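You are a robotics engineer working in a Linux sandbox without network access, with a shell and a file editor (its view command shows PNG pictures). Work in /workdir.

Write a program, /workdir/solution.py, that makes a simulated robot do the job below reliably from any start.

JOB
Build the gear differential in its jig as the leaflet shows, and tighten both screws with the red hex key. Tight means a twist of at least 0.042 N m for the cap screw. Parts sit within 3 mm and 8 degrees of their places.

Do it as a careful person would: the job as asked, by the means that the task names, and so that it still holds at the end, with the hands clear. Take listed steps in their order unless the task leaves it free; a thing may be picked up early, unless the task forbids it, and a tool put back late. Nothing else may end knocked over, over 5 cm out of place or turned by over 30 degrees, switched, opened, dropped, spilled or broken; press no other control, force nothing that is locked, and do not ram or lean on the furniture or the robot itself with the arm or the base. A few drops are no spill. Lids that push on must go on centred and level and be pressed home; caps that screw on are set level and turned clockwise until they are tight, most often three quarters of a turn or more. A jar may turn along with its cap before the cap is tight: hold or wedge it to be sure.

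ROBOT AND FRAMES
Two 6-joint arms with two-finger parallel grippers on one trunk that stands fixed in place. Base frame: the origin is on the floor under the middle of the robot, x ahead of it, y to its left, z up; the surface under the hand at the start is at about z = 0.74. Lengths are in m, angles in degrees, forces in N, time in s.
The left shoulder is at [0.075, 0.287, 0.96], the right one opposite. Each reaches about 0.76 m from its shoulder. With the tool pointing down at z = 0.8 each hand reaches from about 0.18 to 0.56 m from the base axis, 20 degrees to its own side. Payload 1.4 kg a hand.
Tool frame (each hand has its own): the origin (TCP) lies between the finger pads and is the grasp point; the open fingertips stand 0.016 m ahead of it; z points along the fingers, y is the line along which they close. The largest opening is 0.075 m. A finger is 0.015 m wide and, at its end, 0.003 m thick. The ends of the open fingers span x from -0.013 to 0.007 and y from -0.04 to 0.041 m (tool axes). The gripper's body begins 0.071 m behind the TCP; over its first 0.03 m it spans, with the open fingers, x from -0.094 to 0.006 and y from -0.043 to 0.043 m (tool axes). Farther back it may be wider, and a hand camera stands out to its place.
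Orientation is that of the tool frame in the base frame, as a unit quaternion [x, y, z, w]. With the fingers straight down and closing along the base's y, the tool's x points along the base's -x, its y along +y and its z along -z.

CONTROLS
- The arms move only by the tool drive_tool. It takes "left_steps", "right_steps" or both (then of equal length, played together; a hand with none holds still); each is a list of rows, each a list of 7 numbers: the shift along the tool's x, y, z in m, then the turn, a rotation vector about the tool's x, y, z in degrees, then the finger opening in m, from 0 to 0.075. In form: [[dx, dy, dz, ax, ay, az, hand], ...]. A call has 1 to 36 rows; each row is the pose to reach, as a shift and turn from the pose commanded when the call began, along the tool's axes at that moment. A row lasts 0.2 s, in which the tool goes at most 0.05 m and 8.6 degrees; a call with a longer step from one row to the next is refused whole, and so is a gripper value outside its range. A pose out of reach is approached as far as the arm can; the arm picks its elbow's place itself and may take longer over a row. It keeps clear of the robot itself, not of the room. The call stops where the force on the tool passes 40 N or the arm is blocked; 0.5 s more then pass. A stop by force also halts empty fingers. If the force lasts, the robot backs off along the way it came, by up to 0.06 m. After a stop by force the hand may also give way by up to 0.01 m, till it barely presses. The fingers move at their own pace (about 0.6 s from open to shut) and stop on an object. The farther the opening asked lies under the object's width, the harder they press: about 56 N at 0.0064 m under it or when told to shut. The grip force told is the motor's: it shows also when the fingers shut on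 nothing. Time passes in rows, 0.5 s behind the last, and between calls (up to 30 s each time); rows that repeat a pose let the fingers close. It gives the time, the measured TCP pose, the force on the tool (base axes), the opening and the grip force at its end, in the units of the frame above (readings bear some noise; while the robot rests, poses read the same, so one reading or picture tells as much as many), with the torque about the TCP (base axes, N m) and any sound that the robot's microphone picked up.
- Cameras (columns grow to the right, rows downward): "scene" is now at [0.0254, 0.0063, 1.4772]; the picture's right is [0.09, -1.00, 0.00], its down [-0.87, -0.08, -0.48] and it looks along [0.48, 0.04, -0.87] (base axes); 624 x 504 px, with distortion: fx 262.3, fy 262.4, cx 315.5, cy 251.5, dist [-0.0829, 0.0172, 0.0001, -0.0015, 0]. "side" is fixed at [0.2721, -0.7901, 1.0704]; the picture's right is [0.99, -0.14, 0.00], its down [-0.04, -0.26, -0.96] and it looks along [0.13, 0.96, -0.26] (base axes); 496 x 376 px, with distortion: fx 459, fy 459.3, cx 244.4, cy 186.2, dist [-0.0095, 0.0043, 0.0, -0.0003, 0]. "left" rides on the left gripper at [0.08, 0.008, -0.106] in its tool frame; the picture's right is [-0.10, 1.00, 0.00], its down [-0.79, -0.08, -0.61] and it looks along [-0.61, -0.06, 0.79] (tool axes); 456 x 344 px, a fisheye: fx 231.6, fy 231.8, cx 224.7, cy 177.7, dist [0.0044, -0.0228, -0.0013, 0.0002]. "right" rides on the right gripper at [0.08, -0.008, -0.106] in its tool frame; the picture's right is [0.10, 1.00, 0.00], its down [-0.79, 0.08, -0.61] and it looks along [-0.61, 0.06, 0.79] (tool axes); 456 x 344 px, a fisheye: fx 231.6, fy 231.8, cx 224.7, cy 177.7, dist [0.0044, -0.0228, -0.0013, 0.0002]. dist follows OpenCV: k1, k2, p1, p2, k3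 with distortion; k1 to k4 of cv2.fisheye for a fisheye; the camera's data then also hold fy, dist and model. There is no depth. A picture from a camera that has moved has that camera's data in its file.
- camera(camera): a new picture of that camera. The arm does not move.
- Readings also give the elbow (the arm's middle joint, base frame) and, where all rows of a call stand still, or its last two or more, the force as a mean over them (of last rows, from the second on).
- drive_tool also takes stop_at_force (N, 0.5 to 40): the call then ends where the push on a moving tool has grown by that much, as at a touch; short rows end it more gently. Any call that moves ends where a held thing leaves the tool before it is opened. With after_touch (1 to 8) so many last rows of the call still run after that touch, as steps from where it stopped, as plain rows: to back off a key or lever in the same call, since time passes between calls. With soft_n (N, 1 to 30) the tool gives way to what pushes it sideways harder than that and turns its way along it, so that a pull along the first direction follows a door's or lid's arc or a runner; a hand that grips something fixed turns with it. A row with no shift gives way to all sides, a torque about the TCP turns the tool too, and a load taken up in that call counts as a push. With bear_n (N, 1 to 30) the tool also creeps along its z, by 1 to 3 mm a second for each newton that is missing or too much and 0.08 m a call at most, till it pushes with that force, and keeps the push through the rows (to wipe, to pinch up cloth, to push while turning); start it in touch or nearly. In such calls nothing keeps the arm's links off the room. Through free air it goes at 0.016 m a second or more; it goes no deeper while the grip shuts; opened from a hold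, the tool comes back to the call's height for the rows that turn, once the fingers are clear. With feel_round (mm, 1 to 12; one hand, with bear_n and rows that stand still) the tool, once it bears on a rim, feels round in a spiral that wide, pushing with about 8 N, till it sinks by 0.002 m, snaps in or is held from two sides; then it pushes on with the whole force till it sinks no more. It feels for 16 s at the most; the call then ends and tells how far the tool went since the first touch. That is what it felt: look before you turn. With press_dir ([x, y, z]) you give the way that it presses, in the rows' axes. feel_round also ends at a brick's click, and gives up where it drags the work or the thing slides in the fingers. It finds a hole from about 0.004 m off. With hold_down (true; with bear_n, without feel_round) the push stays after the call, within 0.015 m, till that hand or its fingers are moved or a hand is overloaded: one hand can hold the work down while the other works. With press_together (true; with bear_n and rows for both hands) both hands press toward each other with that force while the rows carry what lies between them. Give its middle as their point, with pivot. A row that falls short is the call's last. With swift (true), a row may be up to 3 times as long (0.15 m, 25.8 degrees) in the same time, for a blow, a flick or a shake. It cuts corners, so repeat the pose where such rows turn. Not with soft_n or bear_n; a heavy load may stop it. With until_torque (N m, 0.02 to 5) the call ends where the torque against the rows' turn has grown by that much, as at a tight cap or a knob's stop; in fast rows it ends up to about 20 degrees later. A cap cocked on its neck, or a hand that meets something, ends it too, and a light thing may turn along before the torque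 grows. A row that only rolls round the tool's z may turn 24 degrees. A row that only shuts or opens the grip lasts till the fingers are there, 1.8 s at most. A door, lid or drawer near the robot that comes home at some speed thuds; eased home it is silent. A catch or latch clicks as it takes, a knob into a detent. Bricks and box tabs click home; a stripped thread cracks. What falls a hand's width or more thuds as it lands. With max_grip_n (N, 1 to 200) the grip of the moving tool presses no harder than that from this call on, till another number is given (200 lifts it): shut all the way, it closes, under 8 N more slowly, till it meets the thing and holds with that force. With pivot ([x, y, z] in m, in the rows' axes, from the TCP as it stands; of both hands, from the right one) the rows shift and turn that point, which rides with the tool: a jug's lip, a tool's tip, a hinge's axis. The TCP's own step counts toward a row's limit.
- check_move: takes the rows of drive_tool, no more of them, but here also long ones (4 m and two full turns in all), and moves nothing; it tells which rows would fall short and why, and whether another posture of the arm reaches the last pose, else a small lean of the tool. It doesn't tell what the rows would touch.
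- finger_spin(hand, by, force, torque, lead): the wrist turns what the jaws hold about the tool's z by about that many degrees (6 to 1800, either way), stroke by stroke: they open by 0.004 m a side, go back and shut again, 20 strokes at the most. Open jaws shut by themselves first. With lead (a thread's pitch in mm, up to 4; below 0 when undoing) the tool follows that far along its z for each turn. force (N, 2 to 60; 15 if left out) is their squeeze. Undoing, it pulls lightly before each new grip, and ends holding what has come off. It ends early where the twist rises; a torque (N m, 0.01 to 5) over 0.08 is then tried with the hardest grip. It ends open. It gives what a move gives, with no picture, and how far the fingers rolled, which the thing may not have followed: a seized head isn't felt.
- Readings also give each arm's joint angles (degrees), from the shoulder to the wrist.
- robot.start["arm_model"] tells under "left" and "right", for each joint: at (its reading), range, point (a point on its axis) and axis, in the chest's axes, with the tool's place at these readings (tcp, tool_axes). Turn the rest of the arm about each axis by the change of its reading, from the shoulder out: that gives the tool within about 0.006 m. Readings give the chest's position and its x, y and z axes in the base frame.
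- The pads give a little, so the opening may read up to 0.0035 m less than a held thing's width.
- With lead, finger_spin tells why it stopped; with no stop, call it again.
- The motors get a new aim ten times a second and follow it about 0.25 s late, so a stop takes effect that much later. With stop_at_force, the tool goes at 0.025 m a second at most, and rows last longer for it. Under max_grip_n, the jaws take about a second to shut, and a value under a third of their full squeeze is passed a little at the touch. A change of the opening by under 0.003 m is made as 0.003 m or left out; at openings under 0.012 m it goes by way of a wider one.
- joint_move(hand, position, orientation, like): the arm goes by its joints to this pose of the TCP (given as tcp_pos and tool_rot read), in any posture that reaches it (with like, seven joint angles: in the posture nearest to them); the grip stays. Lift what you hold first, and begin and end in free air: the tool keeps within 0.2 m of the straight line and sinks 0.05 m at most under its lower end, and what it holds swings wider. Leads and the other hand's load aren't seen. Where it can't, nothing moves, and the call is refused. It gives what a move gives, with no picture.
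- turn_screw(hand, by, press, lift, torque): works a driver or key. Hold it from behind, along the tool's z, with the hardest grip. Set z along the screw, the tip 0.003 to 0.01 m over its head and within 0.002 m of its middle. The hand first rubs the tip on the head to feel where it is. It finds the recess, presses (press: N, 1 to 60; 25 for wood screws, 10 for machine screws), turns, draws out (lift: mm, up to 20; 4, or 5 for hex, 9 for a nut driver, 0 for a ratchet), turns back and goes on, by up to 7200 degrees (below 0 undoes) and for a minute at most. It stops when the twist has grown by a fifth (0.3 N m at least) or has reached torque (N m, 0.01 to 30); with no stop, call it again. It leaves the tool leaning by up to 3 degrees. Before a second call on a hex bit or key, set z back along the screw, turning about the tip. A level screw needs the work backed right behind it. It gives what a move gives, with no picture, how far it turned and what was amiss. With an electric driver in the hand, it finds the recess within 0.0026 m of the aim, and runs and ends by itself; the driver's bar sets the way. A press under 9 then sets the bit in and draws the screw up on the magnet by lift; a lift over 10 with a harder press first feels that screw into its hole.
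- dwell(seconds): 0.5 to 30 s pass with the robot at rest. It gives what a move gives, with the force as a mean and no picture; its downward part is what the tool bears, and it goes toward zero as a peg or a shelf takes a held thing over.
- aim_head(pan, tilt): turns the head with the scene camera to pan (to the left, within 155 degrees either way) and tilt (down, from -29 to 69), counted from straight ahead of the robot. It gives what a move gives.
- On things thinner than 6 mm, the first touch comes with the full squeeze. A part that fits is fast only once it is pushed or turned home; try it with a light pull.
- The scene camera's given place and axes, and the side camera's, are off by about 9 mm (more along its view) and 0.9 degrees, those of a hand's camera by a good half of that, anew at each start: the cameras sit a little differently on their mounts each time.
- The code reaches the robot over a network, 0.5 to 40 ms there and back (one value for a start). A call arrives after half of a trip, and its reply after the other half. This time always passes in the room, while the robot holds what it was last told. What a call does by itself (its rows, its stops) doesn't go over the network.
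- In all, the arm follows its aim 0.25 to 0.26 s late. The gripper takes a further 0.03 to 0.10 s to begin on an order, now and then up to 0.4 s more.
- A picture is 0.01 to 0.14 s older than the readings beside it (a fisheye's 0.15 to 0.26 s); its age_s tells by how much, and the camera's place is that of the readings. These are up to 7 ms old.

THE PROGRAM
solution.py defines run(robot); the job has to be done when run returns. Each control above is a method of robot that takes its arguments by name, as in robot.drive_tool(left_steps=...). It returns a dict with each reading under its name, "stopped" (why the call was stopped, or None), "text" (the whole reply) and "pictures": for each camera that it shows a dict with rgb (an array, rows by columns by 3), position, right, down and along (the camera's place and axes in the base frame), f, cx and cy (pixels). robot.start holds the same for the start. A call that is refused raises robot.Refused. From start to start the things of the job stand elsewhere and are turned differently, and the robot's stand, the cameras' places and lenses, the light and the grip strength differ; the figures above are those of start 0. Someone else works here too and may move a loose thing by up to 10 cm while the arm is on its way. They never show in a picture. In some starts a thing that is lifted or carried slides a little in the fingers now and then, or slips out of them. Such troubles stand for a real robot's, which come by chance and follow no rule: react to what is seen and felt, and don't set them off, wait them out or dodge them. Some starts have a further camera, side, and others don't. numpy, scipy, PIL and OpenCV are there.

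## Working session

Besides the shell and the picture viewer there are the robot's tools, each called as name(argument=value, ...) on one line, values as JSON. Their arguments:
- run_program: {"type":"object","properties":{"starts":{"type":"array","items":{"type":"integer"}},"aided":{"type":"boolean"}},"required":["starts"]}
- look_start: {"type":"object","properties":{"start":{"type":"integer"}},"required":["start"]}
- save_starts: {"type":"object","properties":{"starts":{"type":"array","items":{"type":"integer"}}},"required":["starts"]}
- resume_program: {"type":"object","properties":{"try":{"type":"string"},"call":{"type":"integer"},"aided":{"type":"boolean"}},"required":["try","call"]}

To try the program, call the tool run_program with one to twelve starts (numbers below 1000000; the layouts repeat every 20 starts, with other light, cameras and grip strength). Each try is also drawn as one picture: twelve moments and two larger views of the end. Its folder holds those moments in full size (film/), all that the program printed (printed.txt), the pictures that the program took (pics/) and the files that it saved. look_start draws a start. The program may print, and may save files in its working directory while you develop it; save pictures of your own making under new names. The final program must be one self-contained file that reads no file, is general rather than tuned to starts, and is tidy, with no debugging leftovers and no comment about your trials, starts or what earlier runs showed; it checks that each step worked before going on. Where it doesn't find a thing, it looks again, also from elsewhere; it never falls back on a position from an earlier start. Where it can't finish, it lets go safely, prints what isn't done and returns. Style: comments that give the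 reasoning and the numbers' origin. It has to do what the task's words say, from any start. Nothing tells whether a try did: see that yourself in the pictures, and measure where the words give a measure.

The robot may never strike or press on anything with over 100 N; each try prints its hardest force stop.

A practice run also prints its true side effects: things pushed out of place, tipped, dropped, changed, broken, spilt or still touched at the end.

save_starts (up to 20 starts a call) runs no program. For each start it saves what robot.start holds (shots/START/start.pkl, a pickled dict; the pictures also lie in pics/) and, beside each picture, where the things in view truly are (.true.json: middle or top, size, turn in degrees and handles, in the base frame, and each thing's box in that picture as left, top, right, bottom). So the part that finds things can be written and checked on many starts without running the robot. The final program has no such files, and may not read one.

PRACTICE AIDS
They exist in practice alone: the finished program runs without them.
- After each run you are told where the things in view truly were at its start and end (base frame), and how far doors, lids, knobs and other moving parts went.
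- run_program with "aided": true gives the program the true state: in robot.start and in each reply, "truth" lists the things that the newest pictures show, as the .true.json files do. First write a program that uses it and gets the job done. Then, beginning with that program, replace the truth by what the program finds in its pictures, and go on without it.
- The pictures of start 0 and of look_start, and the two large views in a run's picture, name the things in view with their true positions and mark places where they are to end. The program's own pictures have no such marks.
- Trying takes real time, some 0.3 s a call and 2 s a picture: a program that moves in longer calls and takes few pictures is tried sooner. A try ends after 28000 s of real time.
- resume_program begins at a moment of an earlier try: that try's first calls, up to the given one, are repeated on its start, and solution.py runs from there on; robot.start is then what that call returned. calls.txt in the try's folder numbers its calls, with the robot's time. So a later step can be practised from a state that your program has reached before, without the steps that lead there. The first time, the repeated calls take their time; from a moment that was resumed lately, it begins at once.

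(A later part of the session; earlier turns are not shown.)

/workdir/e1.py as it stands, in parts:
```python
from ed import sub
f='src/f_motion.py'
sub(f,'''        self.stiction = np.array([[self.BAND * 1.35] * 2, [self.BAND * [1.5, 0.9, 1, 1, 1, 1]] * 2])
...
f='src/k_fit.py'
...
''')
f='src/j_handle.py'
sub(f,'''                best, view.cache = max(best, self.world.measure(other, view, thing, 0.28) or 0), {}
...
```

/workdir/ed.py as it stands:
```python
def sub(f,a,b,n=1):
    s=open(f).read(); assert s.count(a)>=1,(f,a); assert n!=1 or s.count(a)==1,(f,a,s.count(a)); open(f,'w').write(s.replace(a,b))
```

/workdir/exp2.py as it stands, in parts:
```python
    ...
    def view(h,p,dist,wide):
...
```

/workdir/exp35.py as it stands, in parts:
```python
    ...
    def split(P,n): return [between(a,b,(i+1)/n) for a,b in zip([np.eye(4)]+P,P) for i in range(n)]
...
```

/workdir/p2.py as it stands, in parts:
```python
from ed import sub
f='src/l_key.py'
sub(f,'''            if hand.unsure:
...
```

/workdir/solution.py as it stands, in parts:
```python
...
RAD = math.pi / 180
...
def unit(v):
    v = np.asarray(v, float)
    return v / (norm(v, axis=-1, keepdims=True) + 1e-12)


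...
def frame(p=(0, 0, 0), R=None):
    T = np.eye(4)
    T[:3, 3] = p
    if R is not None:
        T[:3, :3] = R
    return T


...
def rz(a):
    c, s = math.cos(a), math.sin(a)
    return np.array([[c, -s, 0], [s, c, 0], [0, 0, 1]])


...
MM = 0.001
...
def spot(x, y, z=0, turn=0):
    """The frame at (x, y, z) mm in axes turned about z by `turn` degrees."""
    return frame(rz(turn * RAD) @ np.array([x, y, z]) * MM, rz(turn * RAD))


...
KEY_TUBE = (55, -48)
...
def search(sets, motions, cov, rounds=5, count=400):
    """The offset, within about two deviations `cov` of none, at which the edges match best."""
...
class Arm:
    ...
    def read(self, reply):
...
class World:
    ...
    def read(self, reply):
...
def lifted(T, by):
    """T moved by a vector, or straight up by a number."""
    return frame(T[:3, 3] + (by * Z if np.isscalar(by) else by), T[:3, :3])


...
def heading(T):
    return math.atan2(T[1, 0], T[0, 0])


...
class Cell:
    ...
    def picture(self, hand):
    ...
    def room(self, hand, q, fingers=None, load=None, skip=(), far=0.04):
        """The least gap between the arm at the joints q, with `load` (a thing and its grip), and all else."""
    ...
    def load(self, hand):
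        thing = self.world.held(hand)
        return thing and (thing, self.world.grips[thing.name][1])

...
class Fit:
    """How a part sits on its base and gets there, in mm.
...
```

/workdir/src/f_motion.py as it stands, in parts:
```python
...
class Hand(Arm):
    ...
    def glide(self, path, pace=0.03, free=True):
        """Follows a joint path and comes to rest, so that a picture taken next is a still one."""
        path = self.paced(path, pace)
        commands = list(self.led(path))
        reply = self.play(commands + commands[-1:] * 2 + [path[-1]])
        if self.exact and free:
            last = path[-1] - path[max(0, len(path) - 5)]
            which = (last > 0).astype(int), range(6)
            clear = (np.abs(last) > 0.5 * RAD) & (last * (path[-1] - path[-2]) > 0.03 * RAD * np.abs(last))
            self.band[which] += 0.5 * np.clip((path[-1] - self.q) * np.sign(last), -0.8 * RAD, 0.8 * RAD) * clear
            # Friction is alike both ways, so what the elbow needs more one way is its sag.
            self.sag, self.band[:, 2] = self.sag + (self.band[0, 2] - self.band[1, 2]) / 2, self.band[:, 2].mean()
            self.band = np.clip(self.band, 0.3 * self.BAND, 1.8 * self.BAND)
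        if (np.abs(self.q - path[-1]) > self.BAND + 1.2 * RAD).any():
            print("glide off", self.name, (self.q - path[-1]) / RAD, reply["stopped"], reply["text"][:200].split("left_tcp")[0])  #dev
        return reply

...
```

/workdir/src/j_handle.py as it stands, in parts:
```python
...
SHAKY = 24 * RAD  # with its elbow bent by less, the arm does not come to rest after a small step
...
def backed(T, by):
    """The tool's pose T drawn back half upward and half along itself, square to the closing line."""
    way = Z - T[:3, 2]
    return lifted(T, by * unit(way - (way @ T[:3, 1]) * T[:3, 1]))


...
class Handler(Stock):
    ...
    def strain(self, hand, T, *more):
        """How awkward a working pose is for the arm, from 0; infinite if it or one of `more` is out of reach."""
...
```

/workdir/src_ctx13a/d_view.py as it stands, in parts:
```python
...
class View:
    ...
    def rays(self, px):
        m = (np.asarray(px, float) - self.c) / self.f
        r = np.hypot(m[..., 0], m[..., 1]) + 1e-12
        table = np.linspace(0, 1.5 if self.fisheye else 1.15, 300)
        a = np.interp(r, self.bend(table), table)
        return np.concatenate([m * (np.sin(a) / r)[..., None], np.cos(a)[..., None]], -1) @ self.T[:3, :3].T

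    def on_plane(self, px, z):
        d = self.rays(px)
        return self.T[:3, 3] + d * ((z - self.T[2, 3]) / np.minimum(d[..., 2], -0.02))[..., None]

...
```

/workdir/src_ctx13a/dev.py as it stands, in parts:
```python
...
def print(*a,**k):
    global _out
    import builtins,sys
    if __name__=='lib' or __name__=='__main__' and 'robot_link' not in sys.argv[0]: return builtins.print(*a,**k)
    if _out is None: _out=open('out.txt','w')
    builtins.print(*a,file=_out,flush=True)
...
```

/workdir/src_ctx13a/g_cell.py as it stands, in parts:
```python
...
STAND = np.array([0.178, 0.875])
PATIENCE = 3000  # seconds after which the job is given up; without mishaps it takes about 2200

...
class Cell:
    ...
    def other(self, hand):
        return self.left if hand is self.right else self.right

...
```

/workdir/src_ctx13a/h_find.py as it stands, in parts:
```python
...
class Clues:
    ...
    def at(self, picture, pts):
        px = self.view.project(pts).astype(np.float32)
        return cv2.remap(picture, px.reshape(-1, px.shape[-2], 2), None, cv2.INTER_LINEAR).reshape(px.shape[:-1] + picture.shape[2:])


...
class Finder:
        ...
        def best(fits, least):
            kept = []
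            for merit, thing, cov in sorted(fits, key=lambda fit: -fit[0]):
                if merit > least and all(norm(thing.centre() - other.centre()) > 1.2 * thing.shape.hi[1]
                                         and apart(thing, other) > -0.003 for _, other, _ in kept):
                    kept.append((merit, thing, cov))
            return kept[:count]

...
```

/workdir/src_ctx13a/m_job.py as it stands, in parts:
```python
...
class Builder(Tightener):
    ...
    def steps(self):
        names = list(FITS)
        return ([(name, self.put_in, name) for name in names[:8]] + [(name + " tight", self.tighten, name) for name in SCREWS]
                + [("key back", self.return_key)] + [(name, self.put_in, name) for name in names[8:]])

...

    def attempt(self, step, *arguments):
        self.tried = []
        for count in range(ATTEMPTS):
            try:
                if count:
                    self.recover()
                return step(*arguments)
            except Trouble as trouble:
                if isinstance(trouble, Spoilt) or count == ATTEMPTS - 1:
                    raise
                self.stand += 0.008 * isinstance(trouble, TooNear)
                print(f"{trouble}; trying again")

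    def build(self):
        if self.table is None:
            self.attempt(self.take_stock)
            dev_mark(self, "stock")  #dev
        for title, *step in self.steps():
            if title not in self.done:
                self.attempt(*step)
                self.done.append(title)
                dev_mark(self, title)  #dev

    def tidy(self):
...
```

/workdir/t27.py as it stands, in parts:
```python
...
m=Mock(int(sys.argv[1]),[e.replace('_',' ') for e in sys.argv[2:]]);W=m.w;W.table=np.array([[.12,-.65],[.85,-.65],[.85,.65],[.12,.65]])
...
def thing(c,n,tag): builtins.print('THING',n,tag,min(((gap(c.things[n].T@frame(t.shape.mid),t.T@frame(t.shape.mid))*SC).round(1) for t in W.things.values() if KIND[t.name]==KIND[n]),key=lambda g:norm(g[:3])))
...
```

```bash
cd /workdir && python3 - <<'E'
from ed import sub
sub('src/f_motion.py','''        if (np.abs(self.q - path[-1]) > self.BAND + 1.2 * RAD).any():
''','''        if (np.abs(self.q - path[-1]) > self.BAND + 1.2 * RAD).any():  #dev
''')
E
./build.sh; cat > lint.py <<'E'
import ast,builtins,symtable,sys,re
src=open('solution.py').read();tree=ast.parse(src)
top=symtable.symtable(src,'s','exec');G={s.get_name() for s in top.get_symbols() if s.is_assigned() or s.is_imported() or s.is_namespace()}
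used=set()
def walk(t):
    for s in t.get_symbols():
        n=s.get_name()
        if s.is_referenced() and (s.is_global() or t is top):
            used.add(n)
            if n not in G and not hasattr(builtins,n): print('UNDEFINED',n,t.get_name())
    if t.get_type()=='function':
        def free(c): return {s.get_name() for s in c.get_symbols() if s.is_free()}|{x for d in c.get_children() for x in free(d)}
        fr={x for c in t.get_children() for x in free(c)}
        for s in t.get_symbols():
            if s.is_local() and not s.is_referenced() and s.get_name() not in fr and s.get_name() not in('_','self','.0'): print('unused local',s.get_name(),'in',t.get_name(),t.get_lineno())
    for c in t.get_children(): walk(c)
walk(top);print('unused globals',G-used)
loads={n.attr for n in ast.walk(tree) if isinstance(n,ast.Attribute) and isinstance(n.ctx,ast.Load)}
stores={n.attr for n in ast.walk(tree) if isinstance(n,ast.Attribute) and isinstance(n.ctx,ast.Store)}
print('attrs never read',stores-loads)
meth={f.name for c in ast.walk(tree) if isinstance(c,ast.ClassDef) for f in c.body if isinstance(f,ast.FunctionDef)}
print('methods unused',{m for m in meth-loads if not m.startswith('__')})
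for i,l in enumerate(src.split('\n'),1):
    if len(l)>130 or 'print(' in l or re.search(r'\b(dev|dbg|debug|TODO|open\()',l): print(i,len(l),l.strip()[:150])
E
python3 lint.py; cat t27.py | head -60
```

```text
unused local eye in limbs 228
unused local step in limbs 228
unused local wx in box 245
unused local wy in box 245
unused local eye in outline 286
unused local eye in cast 291
unused local rays in cast 291
unused local paint in bolt_circle 363
unused local z0 in bolt_circle 363
unused local z1 in bolt_circle 363
unused local r in bolt_circle 363
unused local cut in bolt_circle 363
unused local a in finger_shape 411
unused local b in finger_shape 411
unused local s in finger_shape 411
unused local z in finger_shape 411
unused local extra in fit_thing 622
unused local arm in scene 818
unused local marks in paced 981
unused local kick in inch 1024
unused local choice in settle 1036
unused local q in touch_down 1067
unused local tip in touch_down 1067
unused local step in touch_down 1067
unused local push in stir 1077
unused local force in stir 1077
unused local q in stir 1077
unused local tip in stir 1077
unused local force in press_round 1083
unused local tip in press_round 1083
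unused local xy in within 1335
unused local margin in within 1335
unused local half in furniture 1342
unused local way in attitudes 1481
unused local ball in witnesses 1538
unused local row in poses 1554
unused local t in refine 1642
unused local before in survey 1777
unused local names in seek 1794
unused local name in free_spots 2096
unused local found in uses 2128
unused local lying in uses 2128
unused local scene in swivel 2216
unused local pivot in swivel 2216
unused local free in show 2263
unused local fingers in put_aside 2535
unused local angle in usual 2619
unused globals {'run'}
attrs never read {'rim', 'thing'}
methods unused {'on_plane'}
414 133 cuts = [[[(x, s * y, z) for x, y in ((FINGER_FRONT, a + inner), (FINGER_FRONT, b + outer), (back, b + outer), (back, a + inner))]
565 95 """The offset, within about two deviations `cov` of none, at which the edges match best."""
1053 133 step[used] = np.linalg.solve(J[:, used].T @ J[:, used] + np.eye(used.sum()) * (0.2 / RAD) ** 2, J[:, used].T @ error)
1353 137 hull = cv2.convexHull(cv2.findNonZero(np.isin(labels, 1 + np.flatnonzero(stats[1:, 4] > 0.2 * stats[1:, 4].max())).astype(np.uint8)))
1470 133 return cv2.remap(picture, px.reshape(-1, px.shape[-2], 2), None, cv2.INTER_LINEAR).reshape(px.shape[:-1] + picture.shape[2:])
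1559 140 grains = np.stack(np.meshgrid(*[np.arange(lo, hi + cell / 2, 0.6 * cell) for lo, hi in zip(shape.lo, shape.hi)]), -1).reshape(-1, 3)
1560 131 grains = grains[(np.abs(shape.distance(grains) + 0.5 * cell) < 0.6 * cell) & (norm(grains - anchor, axis=1) < 12.4 * cell)]
1564 141 shifts = np.stack(np.meshgrid(*[np.arange(-reach, reach + 1) * cell] * 2, np.arange(0, 0.0201, max(0.002, cell))), -1).reshape(-1, 3)
1615 137 best = np.array([[*point[:2], TABLE + radius + floor, angle] for floor in (0, 7.8 * MM) for angle in np.arange(8) * math.pi / 8])
1617 137 tries = best[rng.integers(len(best), size=count)] + size * np.array([MM, MM, 0, 2.5 * RAD]) * rng.standard_normal((count, 4))
1624 136 facing = (normals @ T[:3, :3].T @ unit(clue.view.T[:3, 3] - point) - 0.35).clip(0, 0.3) * clue.at(clue.valid, mantle).min(1)
1763 30 print(trouble)
1803 134 name = wanted[-1] if kind == "sun" and thing.T[2, 2] < -0.5 and wanted[-1] not in merits and len(found) == 1 else name
2126 144 yield cost + 0.7 * i + 2 * (1 + T[2, 2]) + self.strain(hand, T, lifted(T, 0.04), backed(T, 0.04)), i, roll, pitch, tilt > 35
2274 133 return q is not None and q[2] - hand.chain.crank > SHAKY and self.room(hand, q, None, self.load(hand), far=0.005) > 0.003
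2539 142 rests = [(cost + self.crowding(hand, T @ grip, fingers, thing.name), T) for cost, T in self.resting(thing, hand.hold, 27)(hand, grip)]
2724 132 self.fits["key"] = Fit(board.name, spot(*KEY_TUBE, 7.9) @ frame(R=rz(heading(key.T) - heading(board.T))), 1, [35.5], 10)
2814 133 self.hover(hand, self.keyed(hand, aim, angle), np.zeros(3), np.r_[0.25 * MM, 0.25 * MM, 0.8 * MM, RAD, RAD, 2 * RAD], height)
2992 49 print(f"{trouble}; trying again")
3015 30 print(trouble)
3023 129 print(f"Stopped, as {trouble}. Not done:", ", ".join(step[0] for step in builder.steps() if step[0] not in builder.done))
# kinematic mock with rendered hand pictures: python3 t27.py LAYOUT [event:name ...]  events: slide drop move
import lib
from t23 import *
import builtins,traceback,time as _tm
G=lib.__dict__
class Mock:
    class Refused(Exception): pass
    def __init__(s,n,events):
        s.w=w=cell(n);s.start=w.robot.start;s.ev=events;s.rng=np.random.default_rng(n);s.H={h.name:h for h in w.hands}
        for h in w.hands: h.fix[:6]=s.rng.normal(0,.02,6);h.read(s.start)
        s.cmd={h.name:h.chain.fk(h.q) for h in w.hands};s.n=s.t=s.pics=0;s.truth={};s.held={};s.rays={};s.turn=0
    def reply(s):
        r={'stopped':None,'text':'','t':s.t};s.n+=1
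        for n,h in s.H.items():
            T=h.chain.fk(h.q)
            r.update({n+'_tcp_pos':T[:3,3],n+'_tool_rot':Rotation.from_matrix(T[:3,:3]).as_quat(),n+'_joint angles':h.chain.reading(h.q),n+'_ft_force':[0,0,0],n+'_wrist_torque':[0,0,0],n+'_opening':h.opening})
        return r
    def aim_head(s,**k): return s.reply()
    dwell=aim_head
    def camera(s,camera):
        p=dict(s.start['pictures'][camera]);s.pics+=1
        if camera!='scene':
            h=s.H[camera];v=View(p);v.T=np.eye(4)
            if camera not in s.rays: s.rays[camera]=v.rays(np.stack(np.meshgrid(np.arange(456),np.arange(260)),-1).reshape(-1,2))
            T=h.tool()@h.eye();im=np.zeros((344,456,3),np.float32)
            im[:260]=trace(s.w.world.scene(h)+s.w.walls,T[:3,3],s.rays[camera]@T[:3,:3].T)[1].reshape(260,456,3)
            p['rgb']=(cv2.GaussianBlur(im,(0,0),.9)+s.rng.normal(0,1.5,im.shape)).clip(0,255).astype(np.uint8)
        return {'pictures':{camera:p}}
    def joint_move(s,hand,position,like,orientation):
        s.cmd[hand]=frame(position,Rotation.from_quat(orientation).as_matrix());s.t+=1;return s.reply()
    def land(s,t,xy=None):
        if xy is not None: t.T=lifted(t.T,np.r_[xy-t.centre()[:2],0])
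        z=TABLE+.0078*any(s.w.things[m].distance(np.r_[t.centre()[:2],TABLE+.004])<0 for m in MARKS[1:]);t.T=lifted(t.T,z-lowest(t))
    def jaws(s,h,o):
        n=h.name;W=s.w
        if o==0 and n not in s.held:
            p=apply(h.tool(),[0,0,.008]);t=min((t for t in W.things.values() if t.name in HOLDS),key=lambda t:norm(apply(t.T,HOLDS[t.name].point)-p))
            if norm(apply(t.T,HOLDS[t.name].point)-p)<.016: s.held[n]=[t,inv(h.tool())@t.T,0];o=HOLDS[t.name].width-.001
        elif o==0: return
        elif n in s.held:
            t=s.held.pop(n)[0];hold=HOLDS[t.name]
            for nm in FITS:
                S=W.seat(nm)
                if KIND[nm]==KIND[t.name] and norm(S[:2,3]-t.T[:2,3])<.003 and S[2,2]*t.T[2,2]>.9:
                    builtins.print('MOCK seated',t.name,'as',nm,(gap(t.T,S)*SC).round(1));t.T=S if nm in('ring','case') else turned(S,S[:3,3],heading(t.T)-heading(S));break
            else:
                if t.name=='key': t.T=lifted(t.T,-.01)
                else:
                    if hold.tilt(t.T)<hold.sway+4: t.T=frame(t.T[:3,3],rz(heading(t.T))@hold.upright)
                    s.land(t)
        if abs(o-h.opening)>1e-5: h.opening,h.fingers=o,finger_shape(o)
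    def drive_tool(s,**k):
        ok=True
        for n,h in s.H.items():
            rows=k.get(n+'_steps')
            if not rows: continue
            assert len(rows)<=36
            for r in rows:
                T=s.cmd[n]@frame(r[:3],rot(np.array(r[3:6])*RAD));q=h.chain.ik(T)
                if q is None or (q<h.chain.lo-1e-3).any() or (q>h.chain.hi+1e-3).any(): ok=False;continue
```

```bash
cd /workdir && grep -n -E "extra|on_plane|\.rim\b|\.thing\b" src/[a-m]_*.py | cut -c1-190; grep -n -A6 "def on_plane" src/d_view.py; sed -n 1,22p src/a_base.py; grep -n -B1 -A1 "cuts = " src/c_models.py; sed -n 60,100p t27.py | cut -c1-200; grep -n -B12 -A8 "print(trouble)" src/i_stock.py
```

```text
src/d_view.py:42:    def on_plane(self, px, z):
src/d_view.py:77:        self.view, self.thing = view, thing
src/d_view.py:99:        self.rim = (which[ok, 1] != which[ok, 2])
src/d_view.py:199:def fit_thing(thing, views, others, cov, reaches=(None, 3, 2, 2), extra=None):
42:    def on_plane(self, px, z):
43-        d = self.rays(px)
44-        return self.T[:3, 3] + d * ((z - self.T[2, 3]) / np.minimum(d[..., 2], -0.02))[..., None]
45-
46-    def usable(self, px):
47-        h, w = self.free.shape
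48-        x, y = np.rint(px[..., 0]).astype(int), np.rint(px[..., 1]).astype(int)
import collections
import copy
import itertools
import math

import numpy as np
import cv2
from scipy.ndimage import gaussian_filter
from scipy.spatial.transform import Rotation

RAD = math.pi / 180
X, Y, Z = np.eye(3)
norm = np.linalg.norm


def unit(v):
    v = np.asarray(v, float)
    return v / (norm(v, axis=-1, keepdims=True) + 1e-12)


def rot(v):
    """Rotation matrix of a rotation vector in radians."""
62-    a, b = opening / MM / 2, (wider or opening) / MM / 2
63:    cuts = [[[(x, s * y, z) for x, y in ((FINGER_FRONT, a + inner), (FINGER_FRONT, b + outer), (back, b + outer), (back, a + inner))]
64-             for z, back, inner, outer in FINGER] for s in (1, -1)]
                if q is None or (q<h.chain.lo-1e-3).any() or (q>h.chain.hi+1e-3).any(): ok=False;continue
                h.q=np.clip(h.q,q-h.BAND*.85,q+h.BAND*.85)
            s.cmd[n]=T;s.t+=.2*len(rows)+.5
            if n in s.held:
                e=s.held[n];t=e[0];e[2]+=1
                if e[2]==2 and 'slide:'+t.name in s.ev:
                    s.ev.remove('slide:'+t.name);e[1]=frame([.0015,0,.002],ry(6*RAD))@e[1];builtins.print('MOCK slide',t.name)
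                t.T=h.tool()@e[1]
                if e[2]==2 and 'drop:'+t.name in s.ev:
                    s.ev.remove('drop:'+t.name);del s.held[n];h.opening=0.;h.fingers=finger_shape(0);builtins.print('MOCK drop',t.name)
                    t.T=frame(t.T[:3,3],rz(s.rng.uniform(0,6))@rx({'sun':72,'screw':84,'cup':90,'case':88,'key':90}.get(KIND[t.name],0)*RAD)@rz(0 if t.name!='key' else 0));s.land(t,s.w.free_spots(t.na
            elif rows[-1][6]<.075:
                for e in [e for e in s.ev if e.startswith('move:')]:
                    t=s.w.things[e[5:]]
                    if norm(t.centre()-h.tool()[:3,3])<.07 and s.w.done_==e[5:]:
                        s.ev.remove(e);s.land(t,s.w.free_spots(t.name)[0][:2]);builtins.print('MOCK move',t.name,t.centre())
            if 'max_grip_n' in k or rows[-1][6]>0: s.jaws(h,rows[-1][6])
        r=s.reply()
        if not ok: r['text']='out of reach'
        return r
m=Mock(int(sys.argv[1]),[e.replace('_',' ') for e in sys.argv[2:]]);W=m.w;W.table=np.array([[.12,-.65],[.85,-.65],[.85,.65],[.12,.65]])
G['level']=lambda *a:None;G['furniture']=lambda v:(W.table,[W.things[n].at(W.things[n].T.copy()) for n in MARKS],W.walls)
G['Hand'].STIFFNESS=1e9;G['SCREW_RUN']=.0012
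def pr(*a,**k):
    t=' '.join(map(str,a));builtins.print(t[:200],flush=True)
    if t.startswith('   misses'): G['TIGHT']=-9 if float(t.split()[-1])>.7 and G['TIGHT']>0 else 1.1*RAD
G['print']=pr;G['dev_look']=G['dev_screw']=lambda *a:None
def thing(c,n,tag): builtins.print('THING',n,tag,min(((gap(c.things[n].T@frame(t.shape.mid),t.T@frame(t.shape.mid))*SC).round(1) for t in W.things.values() if KIND[t.name]==KIND[n]),key=lambda g:norm(
G['dev_thing']=thing
def mark(c,n):
    L=['stock']+list(FITS)+[0];W.done_=L[L.index(n)+1] if n in L else 'bearing' if n=='key back' else 0
    builtins.print('== %s calls %d pics %d t %.0f cpu %.0f'%(n,m.n,m.pics,m.t,_tm.process_time()),flush=True)
G['dev_mark']=mark;W.done_=0
if 'short' in m.ev:
    G['Builder'].steps=lambda s:[(n,s.put_in,n) for n in ['case','gasket','ring','first screw']]+[('first screw tight',s.tighten,'first screw'),('key back',s.return_key)]
G['run'](m)
22-        for hand in self.hands:
23-            self.park(hand)
24-        for pan, tilt in ((0, 60), (0, 52), (15, 66), (-15, 56)):
25-            self.left.call("aim_head", pan=pan, tilt=tilt)
26-            self.left.call("dwell", seconds=0.6)
27-            view = View(self.robot.camera(camera="scene")["pictures"]["scene"])
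28-            view.balance()
29-            try:
30-                level(view, furniture(view)[1][1:])
31-                self.table, (jig, *boards), self.walls = furniture(view)
32-                break
33-            except Trouble as trouble:
34:                print(trouble)
35-        else:
36-            raise Trouble("the jig and the boards were not found")
37-        self.world.put(jig, spread(0.001, 0.001))
38-        for board in boards:
39-            self.world.put(board, spread([4, 4, 0.1], [0.02, 0.02, 2]))
40-        # The jig sets the frame, so the head camera's error, some 12 mm and a degree, is now the arms'.
41-        common = np.zeros((len(self.world.P), 6))
42-        for hand in self.hands:
```

```bash
cd /workdir && python3 - <<'E'
import tokenize,io
src=open('solution.py').read()
for t in tokenize.generate_tokens(io.StringIO(src).readline):
    if t.type==tokenize.COMMENT and t.start[0]<1900: print(t.start[0],t.string[:170])
E
```

```text
94 # Swung farther inward, the forearm would meet the trunk.
146 # ---------------------------------------------------------------------------- solid models
149 # Typical picture colours of an upward face, when the table's wood is scaled to WOOD.
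271 # A piece's edge is an edge of the whole only where there is both air and material round it.
323 # Far from a sharp edge the faces tell too short a distance; the enclosing ball makes up for that.
347 # The light comes from above: walls look about two thirds as bright as tops.
372 # The kit's dimensions in mm, measured in close pictures. Each part's z is its axis, upward as it is built in;
373 # the jig and the boards have the base's axes when they stand square to the robot.
374 # radius of the circle of screw holes and dowels
403 # The key is the one part that stands high, so its room is kept clear until it has been found.
405 # covers what was mistaken for a screw
406 # A finger's cross-sections from its tip back: tool z, back edge (x), inner and outer face (y from the gap).
419 # The rest of the hand, a little oversize: slide rails, wrist motors, and the camera on its stalk.
426 # ---------------------------------------------------------------------------- pictures and fitting
506 # An edge seen nearly end-on tells nothing.
518 # Two edges closer than the lens's blur push each other's peaks apart, so they count less.
551 # pixels; wider than one edge point's scatter, as neighbouring points share their errors
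648 # ---------------------------------------------------------------------------- where things truly are
663 # the usual sag of a level link
671 # The joint readings are rounded to 0.1 degree, 0.7 mm at the tool; the tool's place is read more finely.
702 # Near the stretched elbow small steps of the tool need large ones of the joints.
778 # The slack is forgotten over some 25 degrees of joint travel, and play shows at the least movement.
849 # Blur and glare move outlines by some tenths of a pixel: that mostly looks like another distance.
852 # A part in the other hand, high over the marks and half hidden, even looks some 6 mm farther than it is.
867 # ---------------------------------------------------------------------------- moving
907 # N m per radian, from pressing on the table
908 # of a small step, as the joint breaks free
913 # How it holds a part, whether that needs a second look, its last picture of that part, and by how many
914 # pixels the next one may differ from that.
917 # Friction differs from arm to arm, so these are learnt as it moves, for either way round: the lead
918 # while gliding, and the lead that breaks a joint free in a short or a long kick.
921 # of the elbow under the weight it bears; more than its band would let it creep at each step
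986 # A nearly stretched arm begins to swing if its elbow is hurried, so the elbow's way counts for more there.
1010 # Friction is alike both ways, so what the elbow needs more one way is its sag.
1099 # ---------------------------------------------------------------------------- the work place
1106 # share of its edges that a thing must show for a picture to be steadied by it
1107 # half the thickness of an arm's links
1108 # The robot won't be sent within x = 0.167, z = 0.86 of its own stand; commands lead the tool by another 12 mm.
1110 # seconds after which the job is given up; without mishaps it takes about 2200
1152 # things whose places can be trusted to steady a picture
1162 # The gripper's rails hide all below a third of a focal length; the lens's circle ends at 0.98.
1186 # A poor match may mean that the arm is farther off than was thought, so it gets a wider search.
1197 # The boards lie loose, so one that fails to match where the jig does may have been pushed.
1210 # the shoulder stands on a post
1228 # The robot refuses to come near itself, so the arms keep a further 15 mm apart.
1327 # ---------------------------------------------------------------------------- finding things
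1376 # The green gasket and the blue bearing tell the flange board.
1382 # The leaflet is the large white patch that is left; its foot is the patch's longest edge that faces the robot.
1392 # It stands 270 mm high and leans back by some 27 degrees; the block is a little steeper.
1408 # Ranges of the three tones, brightness counted from the wood's, that each colour takes in light and shade.
1413 # Each kind's colours, the telling one first; the kinds that are easiest to tell come first.
1432 # The arm's shadow and the lens's falloff change slowly across the picture, so they are taken out.
1438 # The fixtures' walls may show any grey, the jig's also its blue, and the room any grey or brown.
1443 # Wood in a thing's shadow is darker and yellower.
1473 # How many times a kind looks nearly the same in one turn about its axis (0: from all sides), and in how many
1474 # of those it truly is the same.
1478 # its tilt as it rests on its tip and the rim of its head
1563 # Whatever its attitude, a part rests on the table, a board or a stand: 0 to 20 mm up.
1588 # From afar a screw is too thin to match well, so its best poses are tried in any case.
1591 # Most parts stand level, so that is tried first.
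1652 # A part that stands level is known better than pictures can tell.
1680 # It has to rest on something, without sinking into anything.
1702 # A lying cup's edges are faint, so it falls short of a standing one's merit by about 0.3.
1732 # ---------------------------------------------------------------------------- keeping track of the parts
1734 # Where each hand looks round its board, mirrored for the right one: offset (m), course, slope, distance.
1739 # share of its edges that a part shows at its place; where it is not, less than 0.11 seem to show
1748 # what was mistaken for a screw; whether nothing better was found
1769 # The jig sets the frame, so the head camera's error, some 12 mm and a degree, is now the arms'.
1787 # The first pictures were taken while the boards' places were still vague.
1801 # Of the two suns, the one that is more head up goes in first.
1827 # On the dark ring a screw's head stands out only when it is seen outward, across the ring's edge.
1859 # A slot that lies level shows only from the side.
1867 # The search by silhouette knows only parts that lie low, not those on the assembly.
1870 # Many a dark speck passes for a screw at first sight, so a poor likeness is kept only as a last resort.
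1879 # ---------------------------------------------------------------------------- taking parts
1893 # the opening that lets go; under 12 mm the jaws swing wider
```

```bash
cd /workdir && cat > e2.py <<'E'
from ed import sub
sub('src/d_view.py','''    def on_plane(self, px, z):
        d = self.rays(px)
        return self.T[:3, 3] + d * ((z - self.T[2, 3]) / np.minimum(d[..., 2], -0.02))[..., None]

''','')
sub('src/d_view.py','self.view, self.thing = view, thing','self.view = view')
sub('src/d_view.py','''        self.rim = (which[ok, 1] != which[ok, 2])
''','')
sub('src/d_view.py',', extra=None','')
sub('src/a_base.py','''import collections
''','''"""Builds the gear differential in its jig, and tightens both screws with the hex key.

The arms' readings are some millimetres and degrees off, and the parts fit to half a millimetre. So every part is a
solid model that is fitted to the hand cameras' pictures, and one Kalman filter holds the places of all things
together with the errors of both arms. Each part is found, taken, lined up, felt into its seat and looked at there.
A step that fails is tried again, from wherever its part has got to.
"""
import collections
''')
sub('src/a_base.py','''import numpy as np
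import cv2
''','''import cv2
import numpy as np
''')
sub('src/g_cell.py','PATIENCE = 3000  # seconds after which the job is given up; without mishaps it takes about 2200',
 'PATIENCE = 4000  # seconds after which the job is given up: about twice what its moves and some 35 strokes of the key take')
f='src/m_job.py'
sub(f,'''    def attempt(self, step, *arguments):
''','''    def attempt(self, step, *arguments):
        """Runs a step until it works. A fit that breaks down on an odd picture is a mishap like any other."""
''')
sub(f,'''            except Trouble as trouble:
                if isinstance(trouble, Spoilt)''','''            except Exception as trouble:
                if isinstance(trouble, Spoilt)''')
sub(f,'''                print(f"{trouble}; trying again")''','''                print(f"At {self.world.time:.0f} s: {trouble}; trying again")''')
sub(f,'''                self.done.append(title)
''','''                self.done.append(title)
                print(f"At {self.world.time:.0f} s: {title} done")
''')
sub(f,'''            except Trouble as trouble:
                print(trouble)''','''            except Exception as trouble:
                print(trouble)''')
sub(f,'''    except Trouble as trouble:
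        print(f"Stopped, as {trouble}. Not done:", ", ".join(step[0] for step in builder.steps() if step[0] not in builder.done))''',
'''    except Exception as trouble:
        undone = [title for title, *_ in builder.steps() if title not in builder.done]
        print(f"Stopped, as {trouble}. Not done:", ", ".join(undone))''')
E
python3 e2.py && ./build.sh && cp solution.py tidy0.py && python3 - <<'E'
import ast,re,tokenize,io,glob
# wrap over-long lines at a comma or operator inside brackets (cosmetic only)
for f in sorted(glob.glob('src/[a-m]_*.py')):
    src=open(f).read();ref=ast.dump(ast.parse(src))
    while True:
        L=src.split('\n');stack=[];cands={}
        for t in tokenize.generate_tokens(io.StringIO(src).readline):
            r,c=t.start
            if t.type==tokenize.OP and t.string in '([{': stack.append(t.end)
            elif t.type==tokenize.OP and t.string in ')]}': stack.pop()
            elif stack and len(L[r-1])>130 and '#dev' not in L[r-1]:
                if t.string==',' and t.type==tokenize.OP: cut=t.end[1]
                elif t.string in('for','if','and','&','+','*','@') and L[r-1][c-1]==' ' and L[r-1][t.end[1]]==' ': cut=c-1
                else: continue
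                ind=stack[-1][1]
                if cut<=122 and ind+len(L[r-1])-cut<=122 and cut>ind+8: cands.setdefault(r,[]).append((len(stack),-(t.string=='for'),-cut,ind))
        if not cands: break
        r=min(cands);_,_,cut,ind=min(cands[r]);cut=-cut
        L[r-1]=L[r-1][:cut].rstrip()+'\n'+' '*ind+L[r-1][cut:].lstrip();print(L[r-1]);src='\n'.join(L)
    assert ast.dump(ast.parse(src))==ref;open(f,'w').write(src)
E
./build.sh; python3 lint.py | grep -v "unused local"; grep -n "self.time" src/e_world.py; cat lib.py | head -20; cat go.py
```

```text
    cuts = [[[(x, s * y, z)
              for x, y in ((FINGER_FRONT, a + inner), (FINGER_FRONT, b + outer), (back, b + outer), (back, a + inner))]
                step[used] = np.linalg.solve(J[:, used].T @ J[:, used] + np.eye(used.sum()) * (0.2 / RAD) ** 2,
                                             J[:, used].T @ error)
    hull = cv2.convexHull(cv2.findNonZero(np.isin(labels, 1 + np.flatnonzero(stats[1:, 4] > 0.2
                                                                             * stats[1:, 4].max())).astype(np.uint8)))
        return cv2.remap(picture, px.reshape(-1, px.shape[-2], 2), None, cv2.INTER_LINEAR).reshape(px.shape[:-1]
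                                                                                                   + picture.shape[2:])
        grains = np.stack(np.meshgrid(*[np.arange(lo, hi + cell / 2, 0.6 * cell) for lo, hi in zip(shape.lo, shape.hi)]),
                          -1).reshape(-1, 3)
        grains = grains[(np.abs(shape.distance(grains) + 0.5 * cell) < 0.6 * cell)
                        & (norm(grains - anchor, axis=1) < 12.4 * cell)]
        shifts = np.stack(np.meshgrid(*[np.arange(-reach, reach + 1) * cell] * 2, np.arange(0, 0.0201, max(0.002, cell))),
                          -1).reshape(-1, 3)
        best = np.array([[*point[:2], TABLE + radius + floor, angle] for floor in (0, 7.8 * MM)
                         for angle in np.arange(8) * math.pi / 8])
            facing = (normals @ T[:3, :3].T
                      @ unit(clue.view.T[:3, 3] - point) - 0.35).clip(0, 0.3) * clue.at(clue.valid, mantle).min(1)
                    yield cost + 0.7 * i + 2 * (1 + T[2, 2]) + self.strain(hand, T, lifted(T, 0.04),
                                                                           backed(T, 0.04)), i, roll, pitch, tilt > 35
            return q is not None and q[2] - hand.chain.crank > SHAKY and self.room(hand, q, None, self.load(hand),
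                                                                                   far=0.005) > 0.003
        rests = [(cost + self.crowding(hand, T @ grip, fingers, thing.name), T)
                 for cost, T in self.resting(thing, hand.hold, 27)(hand, grip)]
            self.fits["key"] = Fit(board.name, spot(*KEY_TUBE, 7.9) @ frame(R=rz(heading(key.T) - heading(board.T))), 1,
                                   [35.5], 10)
        self.hover(hand, self.keyed(hand, aim, angle), np.zeros(3),
                   np.r_[0.25 * MM, 0.25 * MM, 0.8 * MM, RAD, RAD, 2 * RAD], height)
unused globals {'run'}
attrs never read set()
methods unused set()
568 95 """The offset, within about two deviations `cov` of none, at which the edges match best."""
1627 137 tries = best[rng.integers(len(best), size=count)] + size * np.array([MM, MM, 0, 2.5 * RAD]) * rng.standard_normal((count, 4))
1774 30 print(trouble)
1814 134 name = wanted[-1] if kind == "sun" and thing.T[2, 2] < -0.5 and wanted[-1] not in merits and len(found) == 1 else name
3009 77 print(f"At {self.world.time:.0f} s: {trouble}; trying again")
3018 66 print(f"At {self.world.time:.0f} s: {title} done")
3033 30 print(trouble)
3042 69 print(f"Stopped, as {trouble}. Not done:", ", ".join(undone))
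84:        self.arms, self.things, self.grips, self.slot, self.time = arms, {}, {}, {}, 0
129:        self.time = reply["t"]
import glob,os,sys,pickle
for _f in sorted(glob.glob('/workdir/src/[a-z]_*.py'))+['/workdir/src/dev.py']: exec(compile(open(_f).read(),_f,'exec'))
from mont import mont
def overlay(v,things,others=(),k=2,box=None,gamma=1):
    im=v.rgb[:,:,::-1].copy()
    if gamma!=1: im=((im/255.)**gamma*255).astype(np.uint8)
    x0,y0,x1,y1=box if box is not None else (0,0,im.shape[1],im.shape[0])
    M=np.array([[k,0,-k*x0+(k-1)/2],[0,k,-k*y0+(k-1)/2]],float)
    im=cv2.warpAffine(im,M,(int((x1-x0)*k),int((y1-y0)*k)),flags=cv2.INTER_CUBIC)
    for t in things:
        e=Edges(v,t,list(others)+list(things),most=3000)
        for p,n in zip(e.px@M[:,:2].T+M[:,2],e.n):
            d=np.array([n[1],-n[0]])*0.8
            cv2.line(im,tuple(np.int32((p-d)*16)),tuple(np.int32((p+d)*16)),(255,0,255),1,cv2.LINE_AA,4)
    return im
def around(v,p,r):
    c=v.project(np.array(p,float));w=r/norm(p-v.T[:3,3])*v.f[0];return (c[0]-w,c[1]-w,c[0]+w,c[1]+w)
def crop(v,things,p,r,size=300,others=(),gamma=1):
    b=around(v,p,r);return cv2.resize(overlay(v,things,others,size/(b[2]-b[0]),b,gamma),(size,size))
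_att=Builder.attempt
def _attempt(self,step,*a):
    try: return _att(self,step,*a)
    except Trouble as t:
        if isinstance(t,Spoilt) or not (a and a[0] in SCREWS+('bearing',)): raise
        print('SKIPPED',a,t);self.recover()
        if a[0] not in self.things: self.world.put(Thing(a[0],SHAPES[KIND[a[0]]],self.seat(a[0])),spread(1,1))
Builder.attempt=_attempt
_run=run
def run(robot):
    import traceback
    try: _run(Rec(robot))
    except Exception: print(traceback.format_exc());raise
```

```bash
cd /workdir && cat > e3.py <<'E'
from ed import sub
import re
def rs(f,pat,new):
    s=open(f).read();t,n=re.subn(pat,lambda m:new,s,flags=re.S);assert n==1,(f,pat,n);open(f,'w').write(t)
f='src/h_find.py'
rs(f,r'    hull = cv2\.convexHull\(cv2\.findNonZero\(np\.isin\(labels.*?astype\(np\.uint8\)\)\)\n',
'''    large = np.isin(labels, 1 + np.flatnonzero(stats[1:, 4] > 0.2 * stats[1:, 4].max()))
    hull = cv2.convexHull(cv2.findNonZero(large.astype(np.uint8)))
''')
rs(f,r'        return cv2\.remap\(picture, px\.reshape\(-1, px\.shape\[-2\], 2\).*?picture\.shape\[2:\]\)\n',
'''        values = cv2.remap(picture, px.reshape(-1, px.shape[-2], 2), None, cv2.INTER_LINEAR)
        return values.reshape(px.shape[:-1] + picture.shape[2:])
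''')
rs(f,r'            facing = \(normals @ T\[:3, :3\]\.T\n.*?min\(1\)\n',
'''            facing = (normals @ T[:3, :3].T @ unit(clue.view.T[:3, 3] - point) - 0.35).clip(0, 0.3)
            facing = facing * clue.at(clue.valid, mantle).min(1)
''')
sub(f,'''        tries = best[rng.integers(len(best), size=count)] + size * np.array([MM, MM, 0, 2.5 * RAD]) * rng.standard_normal((count, 4))
''','''        tries = best[rng.integers(len(best), size=count)]
        tries = tries + size * np.array([MM, MM, 0, 2.5 * RAD]) * rng.standard_normal((count, 4))
''') if '\n        tries = best[rng' in open(f).read() else print('tries indent differs')
f='src/j_handle.py'
rs(f,r'                    yield cost \+ 0\.7 \* i \+ 2 .*?tilt > 35\n',
'''                    strain = self.strain(hand, T, lifted(T, 0.04), backed(T, 0.04))
                    yield cost + 0.7 * i + 2 * (1 + T[2, 2]) + strain, i, roll, pitch, tilt > 35
''')
rs(f,r'            return q is not None and q\[2\] - hand\.chain\.crank > SHAKY and self\.room.*?> 0\.003\n',
'''            return (q is not None and q[2] - hand.chain.crank > SHAKY
                    and self.room(hand, q, None, self.load(hand), far=0.005) > 0.003)
''')
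f='src/l_key.py'
rs(f,r'            self\.fits\["key"\] = Fit\(board\.name, spot.*?\[35\.5\], 10\)\n',
'''            place = spot(*KEY_TUBE, 7.9) @ frame(R=rz(heading(key.T) - heading(board.T)))
            self.fits["key"] = Fit(board.name, place, 1, [35.5], 10)
''')
E
python3 e3.py; ./build.sh; python3 lint.py | grep -v "unused local"; grep -n -E "\.last\b|\.dbg|SC\b" solution.py; python3 -c "
import importlib.util as u;s=u.spec_from_file_location('s','solution.py');m=u.module_from_spec(s);s.loader.exec_module(m);print('imports',m.PATIENCE)"
grep -n "place\b" src/l_key.py | head; export OMP_NUM_THREADS=1 OPENBLAS_NUM_THREADS=1; (timeout 200 python3 t27.py 3 short > /tmp/m1.txt 2>&1 & timeout 200 python3 t27.py 6 > /tmp/m2.txt 2>&1; wait); grep -E "^==|At |Stopped|Error|Traceback" /tmp/m1.txt /tmp/m2.txt
```

```text
tries indent differs
unused globals {'run'}
attrs never read set()
methods unused set()
568 95 """The offset, within about two deviations `cov` of none, at which the edges match best."""
1627 137 tries = best[rng.integers(len(best), size=count)] + size * np.array([MM, MM, 0, 2.5 * RAD]) * rng.standard_normal((count, 4))
1774 30 print(trouble)
1814 134 name = wanted[-1] if kind == "sun" and thing.T[2, 2] < -0.5 and wanted[-1] not in merits and len(found) == 1 else name
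3009 77 print(f"At {self.world.time:.0f} s: {trouble}; trying again")
3018 66 print(f"At {self.world.time:.0f} s: {title} done")
3033 30 print(trouble)
3042 69 print(f"Stopped, as {trouble}. Not done:", ", ".join(undone))
imports 4000
29:        self.first = None  # the place and heading of the touch that gave that height, until another bears it out
44:    def near(self, place, width):
45:        return np.exp(-0.5 * (norm(self.PLACES - place[:2], axis=-1, keepdims=True) / width) ** 2)
47:    def within(self, place, radius):
48:        return 1 / (1 + (norm(self.PLACES - place[:2], axis=-1, keepdims=True) / radius) ** 8)
145:            place = spot(*KEY_TUBE, 7.9) @ frame(R=rz(heading(key.T) - heading(board.T)))
146:            self.fits["key"] = Fit(board.name, place, 1, [35.5], 10)
/tmp/m1.txt:== stock calls 18 pics 11 t 45 cpu 28
/tmp/m1.txt:At 110 s: case done
/tmp/m1.txt:== case calls 54 pics 25 t 110 cpu 37
/tmp/m1.txt:At 174 s: gasket done
/tmp/m1.txt:== gasket calls 86 pics 39 t 174 cpu 44
/tmp/m1.txt:At 240 s: ring done
/tmp/m1.txt:== ring calls 116 pics 55 t 240 cpu 52
/tmp/m1.txt:At 303 s: first screw done
/tmp/m1.txt:== first screw calls 140 pics 69 t 303 cpu 58
/tmp/m1.txt:At 440 s: first screw tight done
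/tmp/m1.txt:== first screw tight calls 202 pics 96 t 440 cpu 70
/tmp/m1.txt:At 469 s: key back done
/tmp/m1.txt:== key back calls 214 pics 101 t 469 cpu 71
/tmp/m2.txt:== stock calls 34 pics 25 t 106 cpu 42
/tmp/m2.txt:At 220 s: case done
/tmp/m2.txt:== case calls 84 pics 50 t 220 cpu 57
/tmp/m2.txt:At 278 s: lower sun done
/tmp/m2.txt:== lower sun calls 113 pics 64 t 278 cpu 61
/tmp/m2.txt:At 325 s: cross done
/tmp/m2.txt:== cross calls 135 pics 78 t 325 cpu 67
/tmp/m2.txt:At 369 s: upper sun done
/tmp/m2.txt:== upper sun calls 155 pics 92 t 369 cpu 72
/tmp/m2.txt:At 427 s: gasket done
/tmp/m2.txt:== gasket calls 177 pics 106 t 427 cpu 80
/tmp/m2.txt:At 533 s: ring done
/tmp/m2.txt:== ring calls 222 pics 133 t 533 cpu 96
/tmp/m2.txt:At 598 s: first screw done
/tmp/m2.txt:== first screw calls 246 pics 147 t 598 cpu 102
/tmp/m2.txt:At 652 s: second screw done
/tmp/m2.txt:== second screw calls 269 pics 161 t 652 cpu 107
/tmp/m2.txt:At 804 s: first screw tight done
/tmp/m2.txt:== first screw tight calls 340 pics 190 t 804 cpu 118
/tmp/m2.txt:At 916 s: second screw tight done
/tmp/m2.txt:== second screw tight calls 397 pics 210 t 916 cpu 122
/tmp/m2.txt:At 944 s: key back done
/tmp/m2.txt:== key back calls 409 pics 215 t 944 cpu 124
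/tmp/m2.txt:At 1001 s: bearing done
/tmp/m2.txt:== bearing calls 433 pics 229 t 1001 cpu 131
/tmp/m2.txt:At 1063 s: cup done
/tmp/m2.txt:== cup calls 458 pics 245 t 1063 cpu 143
```

```bash
cd /workdir && python3 - <<'E'
from ed import sub
f='src/h_find.py'
s=open(f).read()
import re
s,n=re.subn(r'( +)tries = best\[rng\.integers\(len\(best\), size=count\)\] \+ size', r'\1tries = best[rng.integers(len(best), size=count)]\n\1tries = tries + size',s);assert n==1
open(f,'w').write(s)
f='src/i_stock.py';s=open(f).read()
s,n=re.subn(r'( +)name = wanted\[-1\] if kind == "sun" and thing\.T\[2, 2\] < -0\.5 and wanted\[-1\] not in merits and len\(found\) == 1 else name\n',
 r'\1if kind == "sun" and thing.T[2, 2] < -0.5 and wanted[-1] not in merits and len(found) == 1:\n\1    name = wanted[-1]\n',s);assert n==1
open(f,'w').write(s)
E
./build.sh; python3 lint.py | grep -v "unused local"; sed -n 1808,1822p solution.py; sed -n 1622,1632p solution.py; python3 -c "
import importlib.util as u;s=u.spec_from_file_location('s','solution.py');m=u.module_from_spec(s);s.loader.exec_module(m);print('imports',m.PATIENCE)"; cp solution.py final_C.py; cp -r src src_C; md5sum solution.py; tail -32 solution.py
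```

```text
unused globals {'run'}
attrs never read set()
methods unused set()
568 95 """The offset, within about two deviations `cov` of none, at which the edges match best."""
1775 30 print(trouble)
3011 77 print(f"At {self.world.time:.0f} s: {trouble}; trying again")
3020 66 print(f"At {self.world.time:.0f} s: {title} done")
3035 30 print(trouble)
3044 69 print(f"Stopped, as {trouble}. Not done:", ", ".join(undone))
        others = self.walls + self.decoys + [t for t in self.things.values() if t.name not in MARKS + tuple(names)]
        finder, merits = Finder(views, [self.things[name] for name in MARKS], others, self.table, *area), {}
        for kind in LOOKS:
            wanted = [name for name in KIND if name in names and KIND[name] == kind]
            found = finder.find(kind, len(wanted), self.things.get(wanted[0])) if wanted else []
            # Of the two suns, the one that is more head up goes in first.
            for name, (merit, thing, cov) in zip(wanted, sorted(found, key=lambda fit: -fit[1].T[2, 2])):
                if kind == "sun" and thing.T[2, 2] < -0.5 and wanted[-1] not in merits and len(found) == 1:
                    name = wanted[-1]
                self.world.put(Thing(name, thing.shape, thing.T), cov + spread(0.5, 0.7))
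                merits[name], self.last_seen[name], self.sightings[name] = merit, thing.centre(), views
        for view in views:
            view.cache = {}
        return merits

            return total

        best = np.array([[*point[:2], TABLE + radius + floor, angle] for floor in (0, 7.8 * MM)
                         for angle in np.arange(8) * math.pi / 8])
        for size, count in ((6, 3000), (3, 800), (1.5, 400), (0.7, 300), (0.3, 200)):
            tries = best[rng.integers(len(best), size=count)]
            tries = tries + size * np.array([MM, MM, 0, 2.5 * RAD]) * rng.standard_normal((count, 4))
            best = tries[np.argsort(-stripes(tries))[:12]]
        T = frame(best[0, :3], rz(best[0, 3]) @ ry(90 * RAD))
        spins = np.arange(0, 360, 10) * RAD
        normals, breaks = np.c_[np.cos(spins), np.sin(spins), 0 * spins], np.zeros((2, len(spins)))
imports 4000
a0520156fcb0c97896db935c212a442d  solution.py
        if self.table is None:
            self.attempt(self.take_stock)
        for title, *step in self.steps():
            if title not in self.done:
                self.attempt(*step)
                self.done.append(title)
                print(f"At {self.world.time:.0f} s: {title} done")

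    def tidy(self):
        """Leaves nothing in the hands and takes them clear, as far as each of these steps can be done."""
        def stow_key(way):
            if self.key_hand():
                self.recover()
                way()

        self.deadline = self.world.time + 200
        steps = [self.recover, lambda: stow_key(self.return_key), lambda: stow_key(lambda: self.put_aside(self.key_hand()))]
        for step in steps + [lambda: self.park(self.left), lambda: self.park(self.right)]:
            try:
                step()
            except Exception as trouble:
                print(trouble)


def run(robot):
    builder = Builder(robot)
    try:
        builder.build()
    except Exception as trouble:
        undone = [title for title, *_ in builder.steps() if title not in builder.done]
        print(f"Stopped, as {trouble}. Not done:", ", ".join(undone))
    builder.tidy()
```

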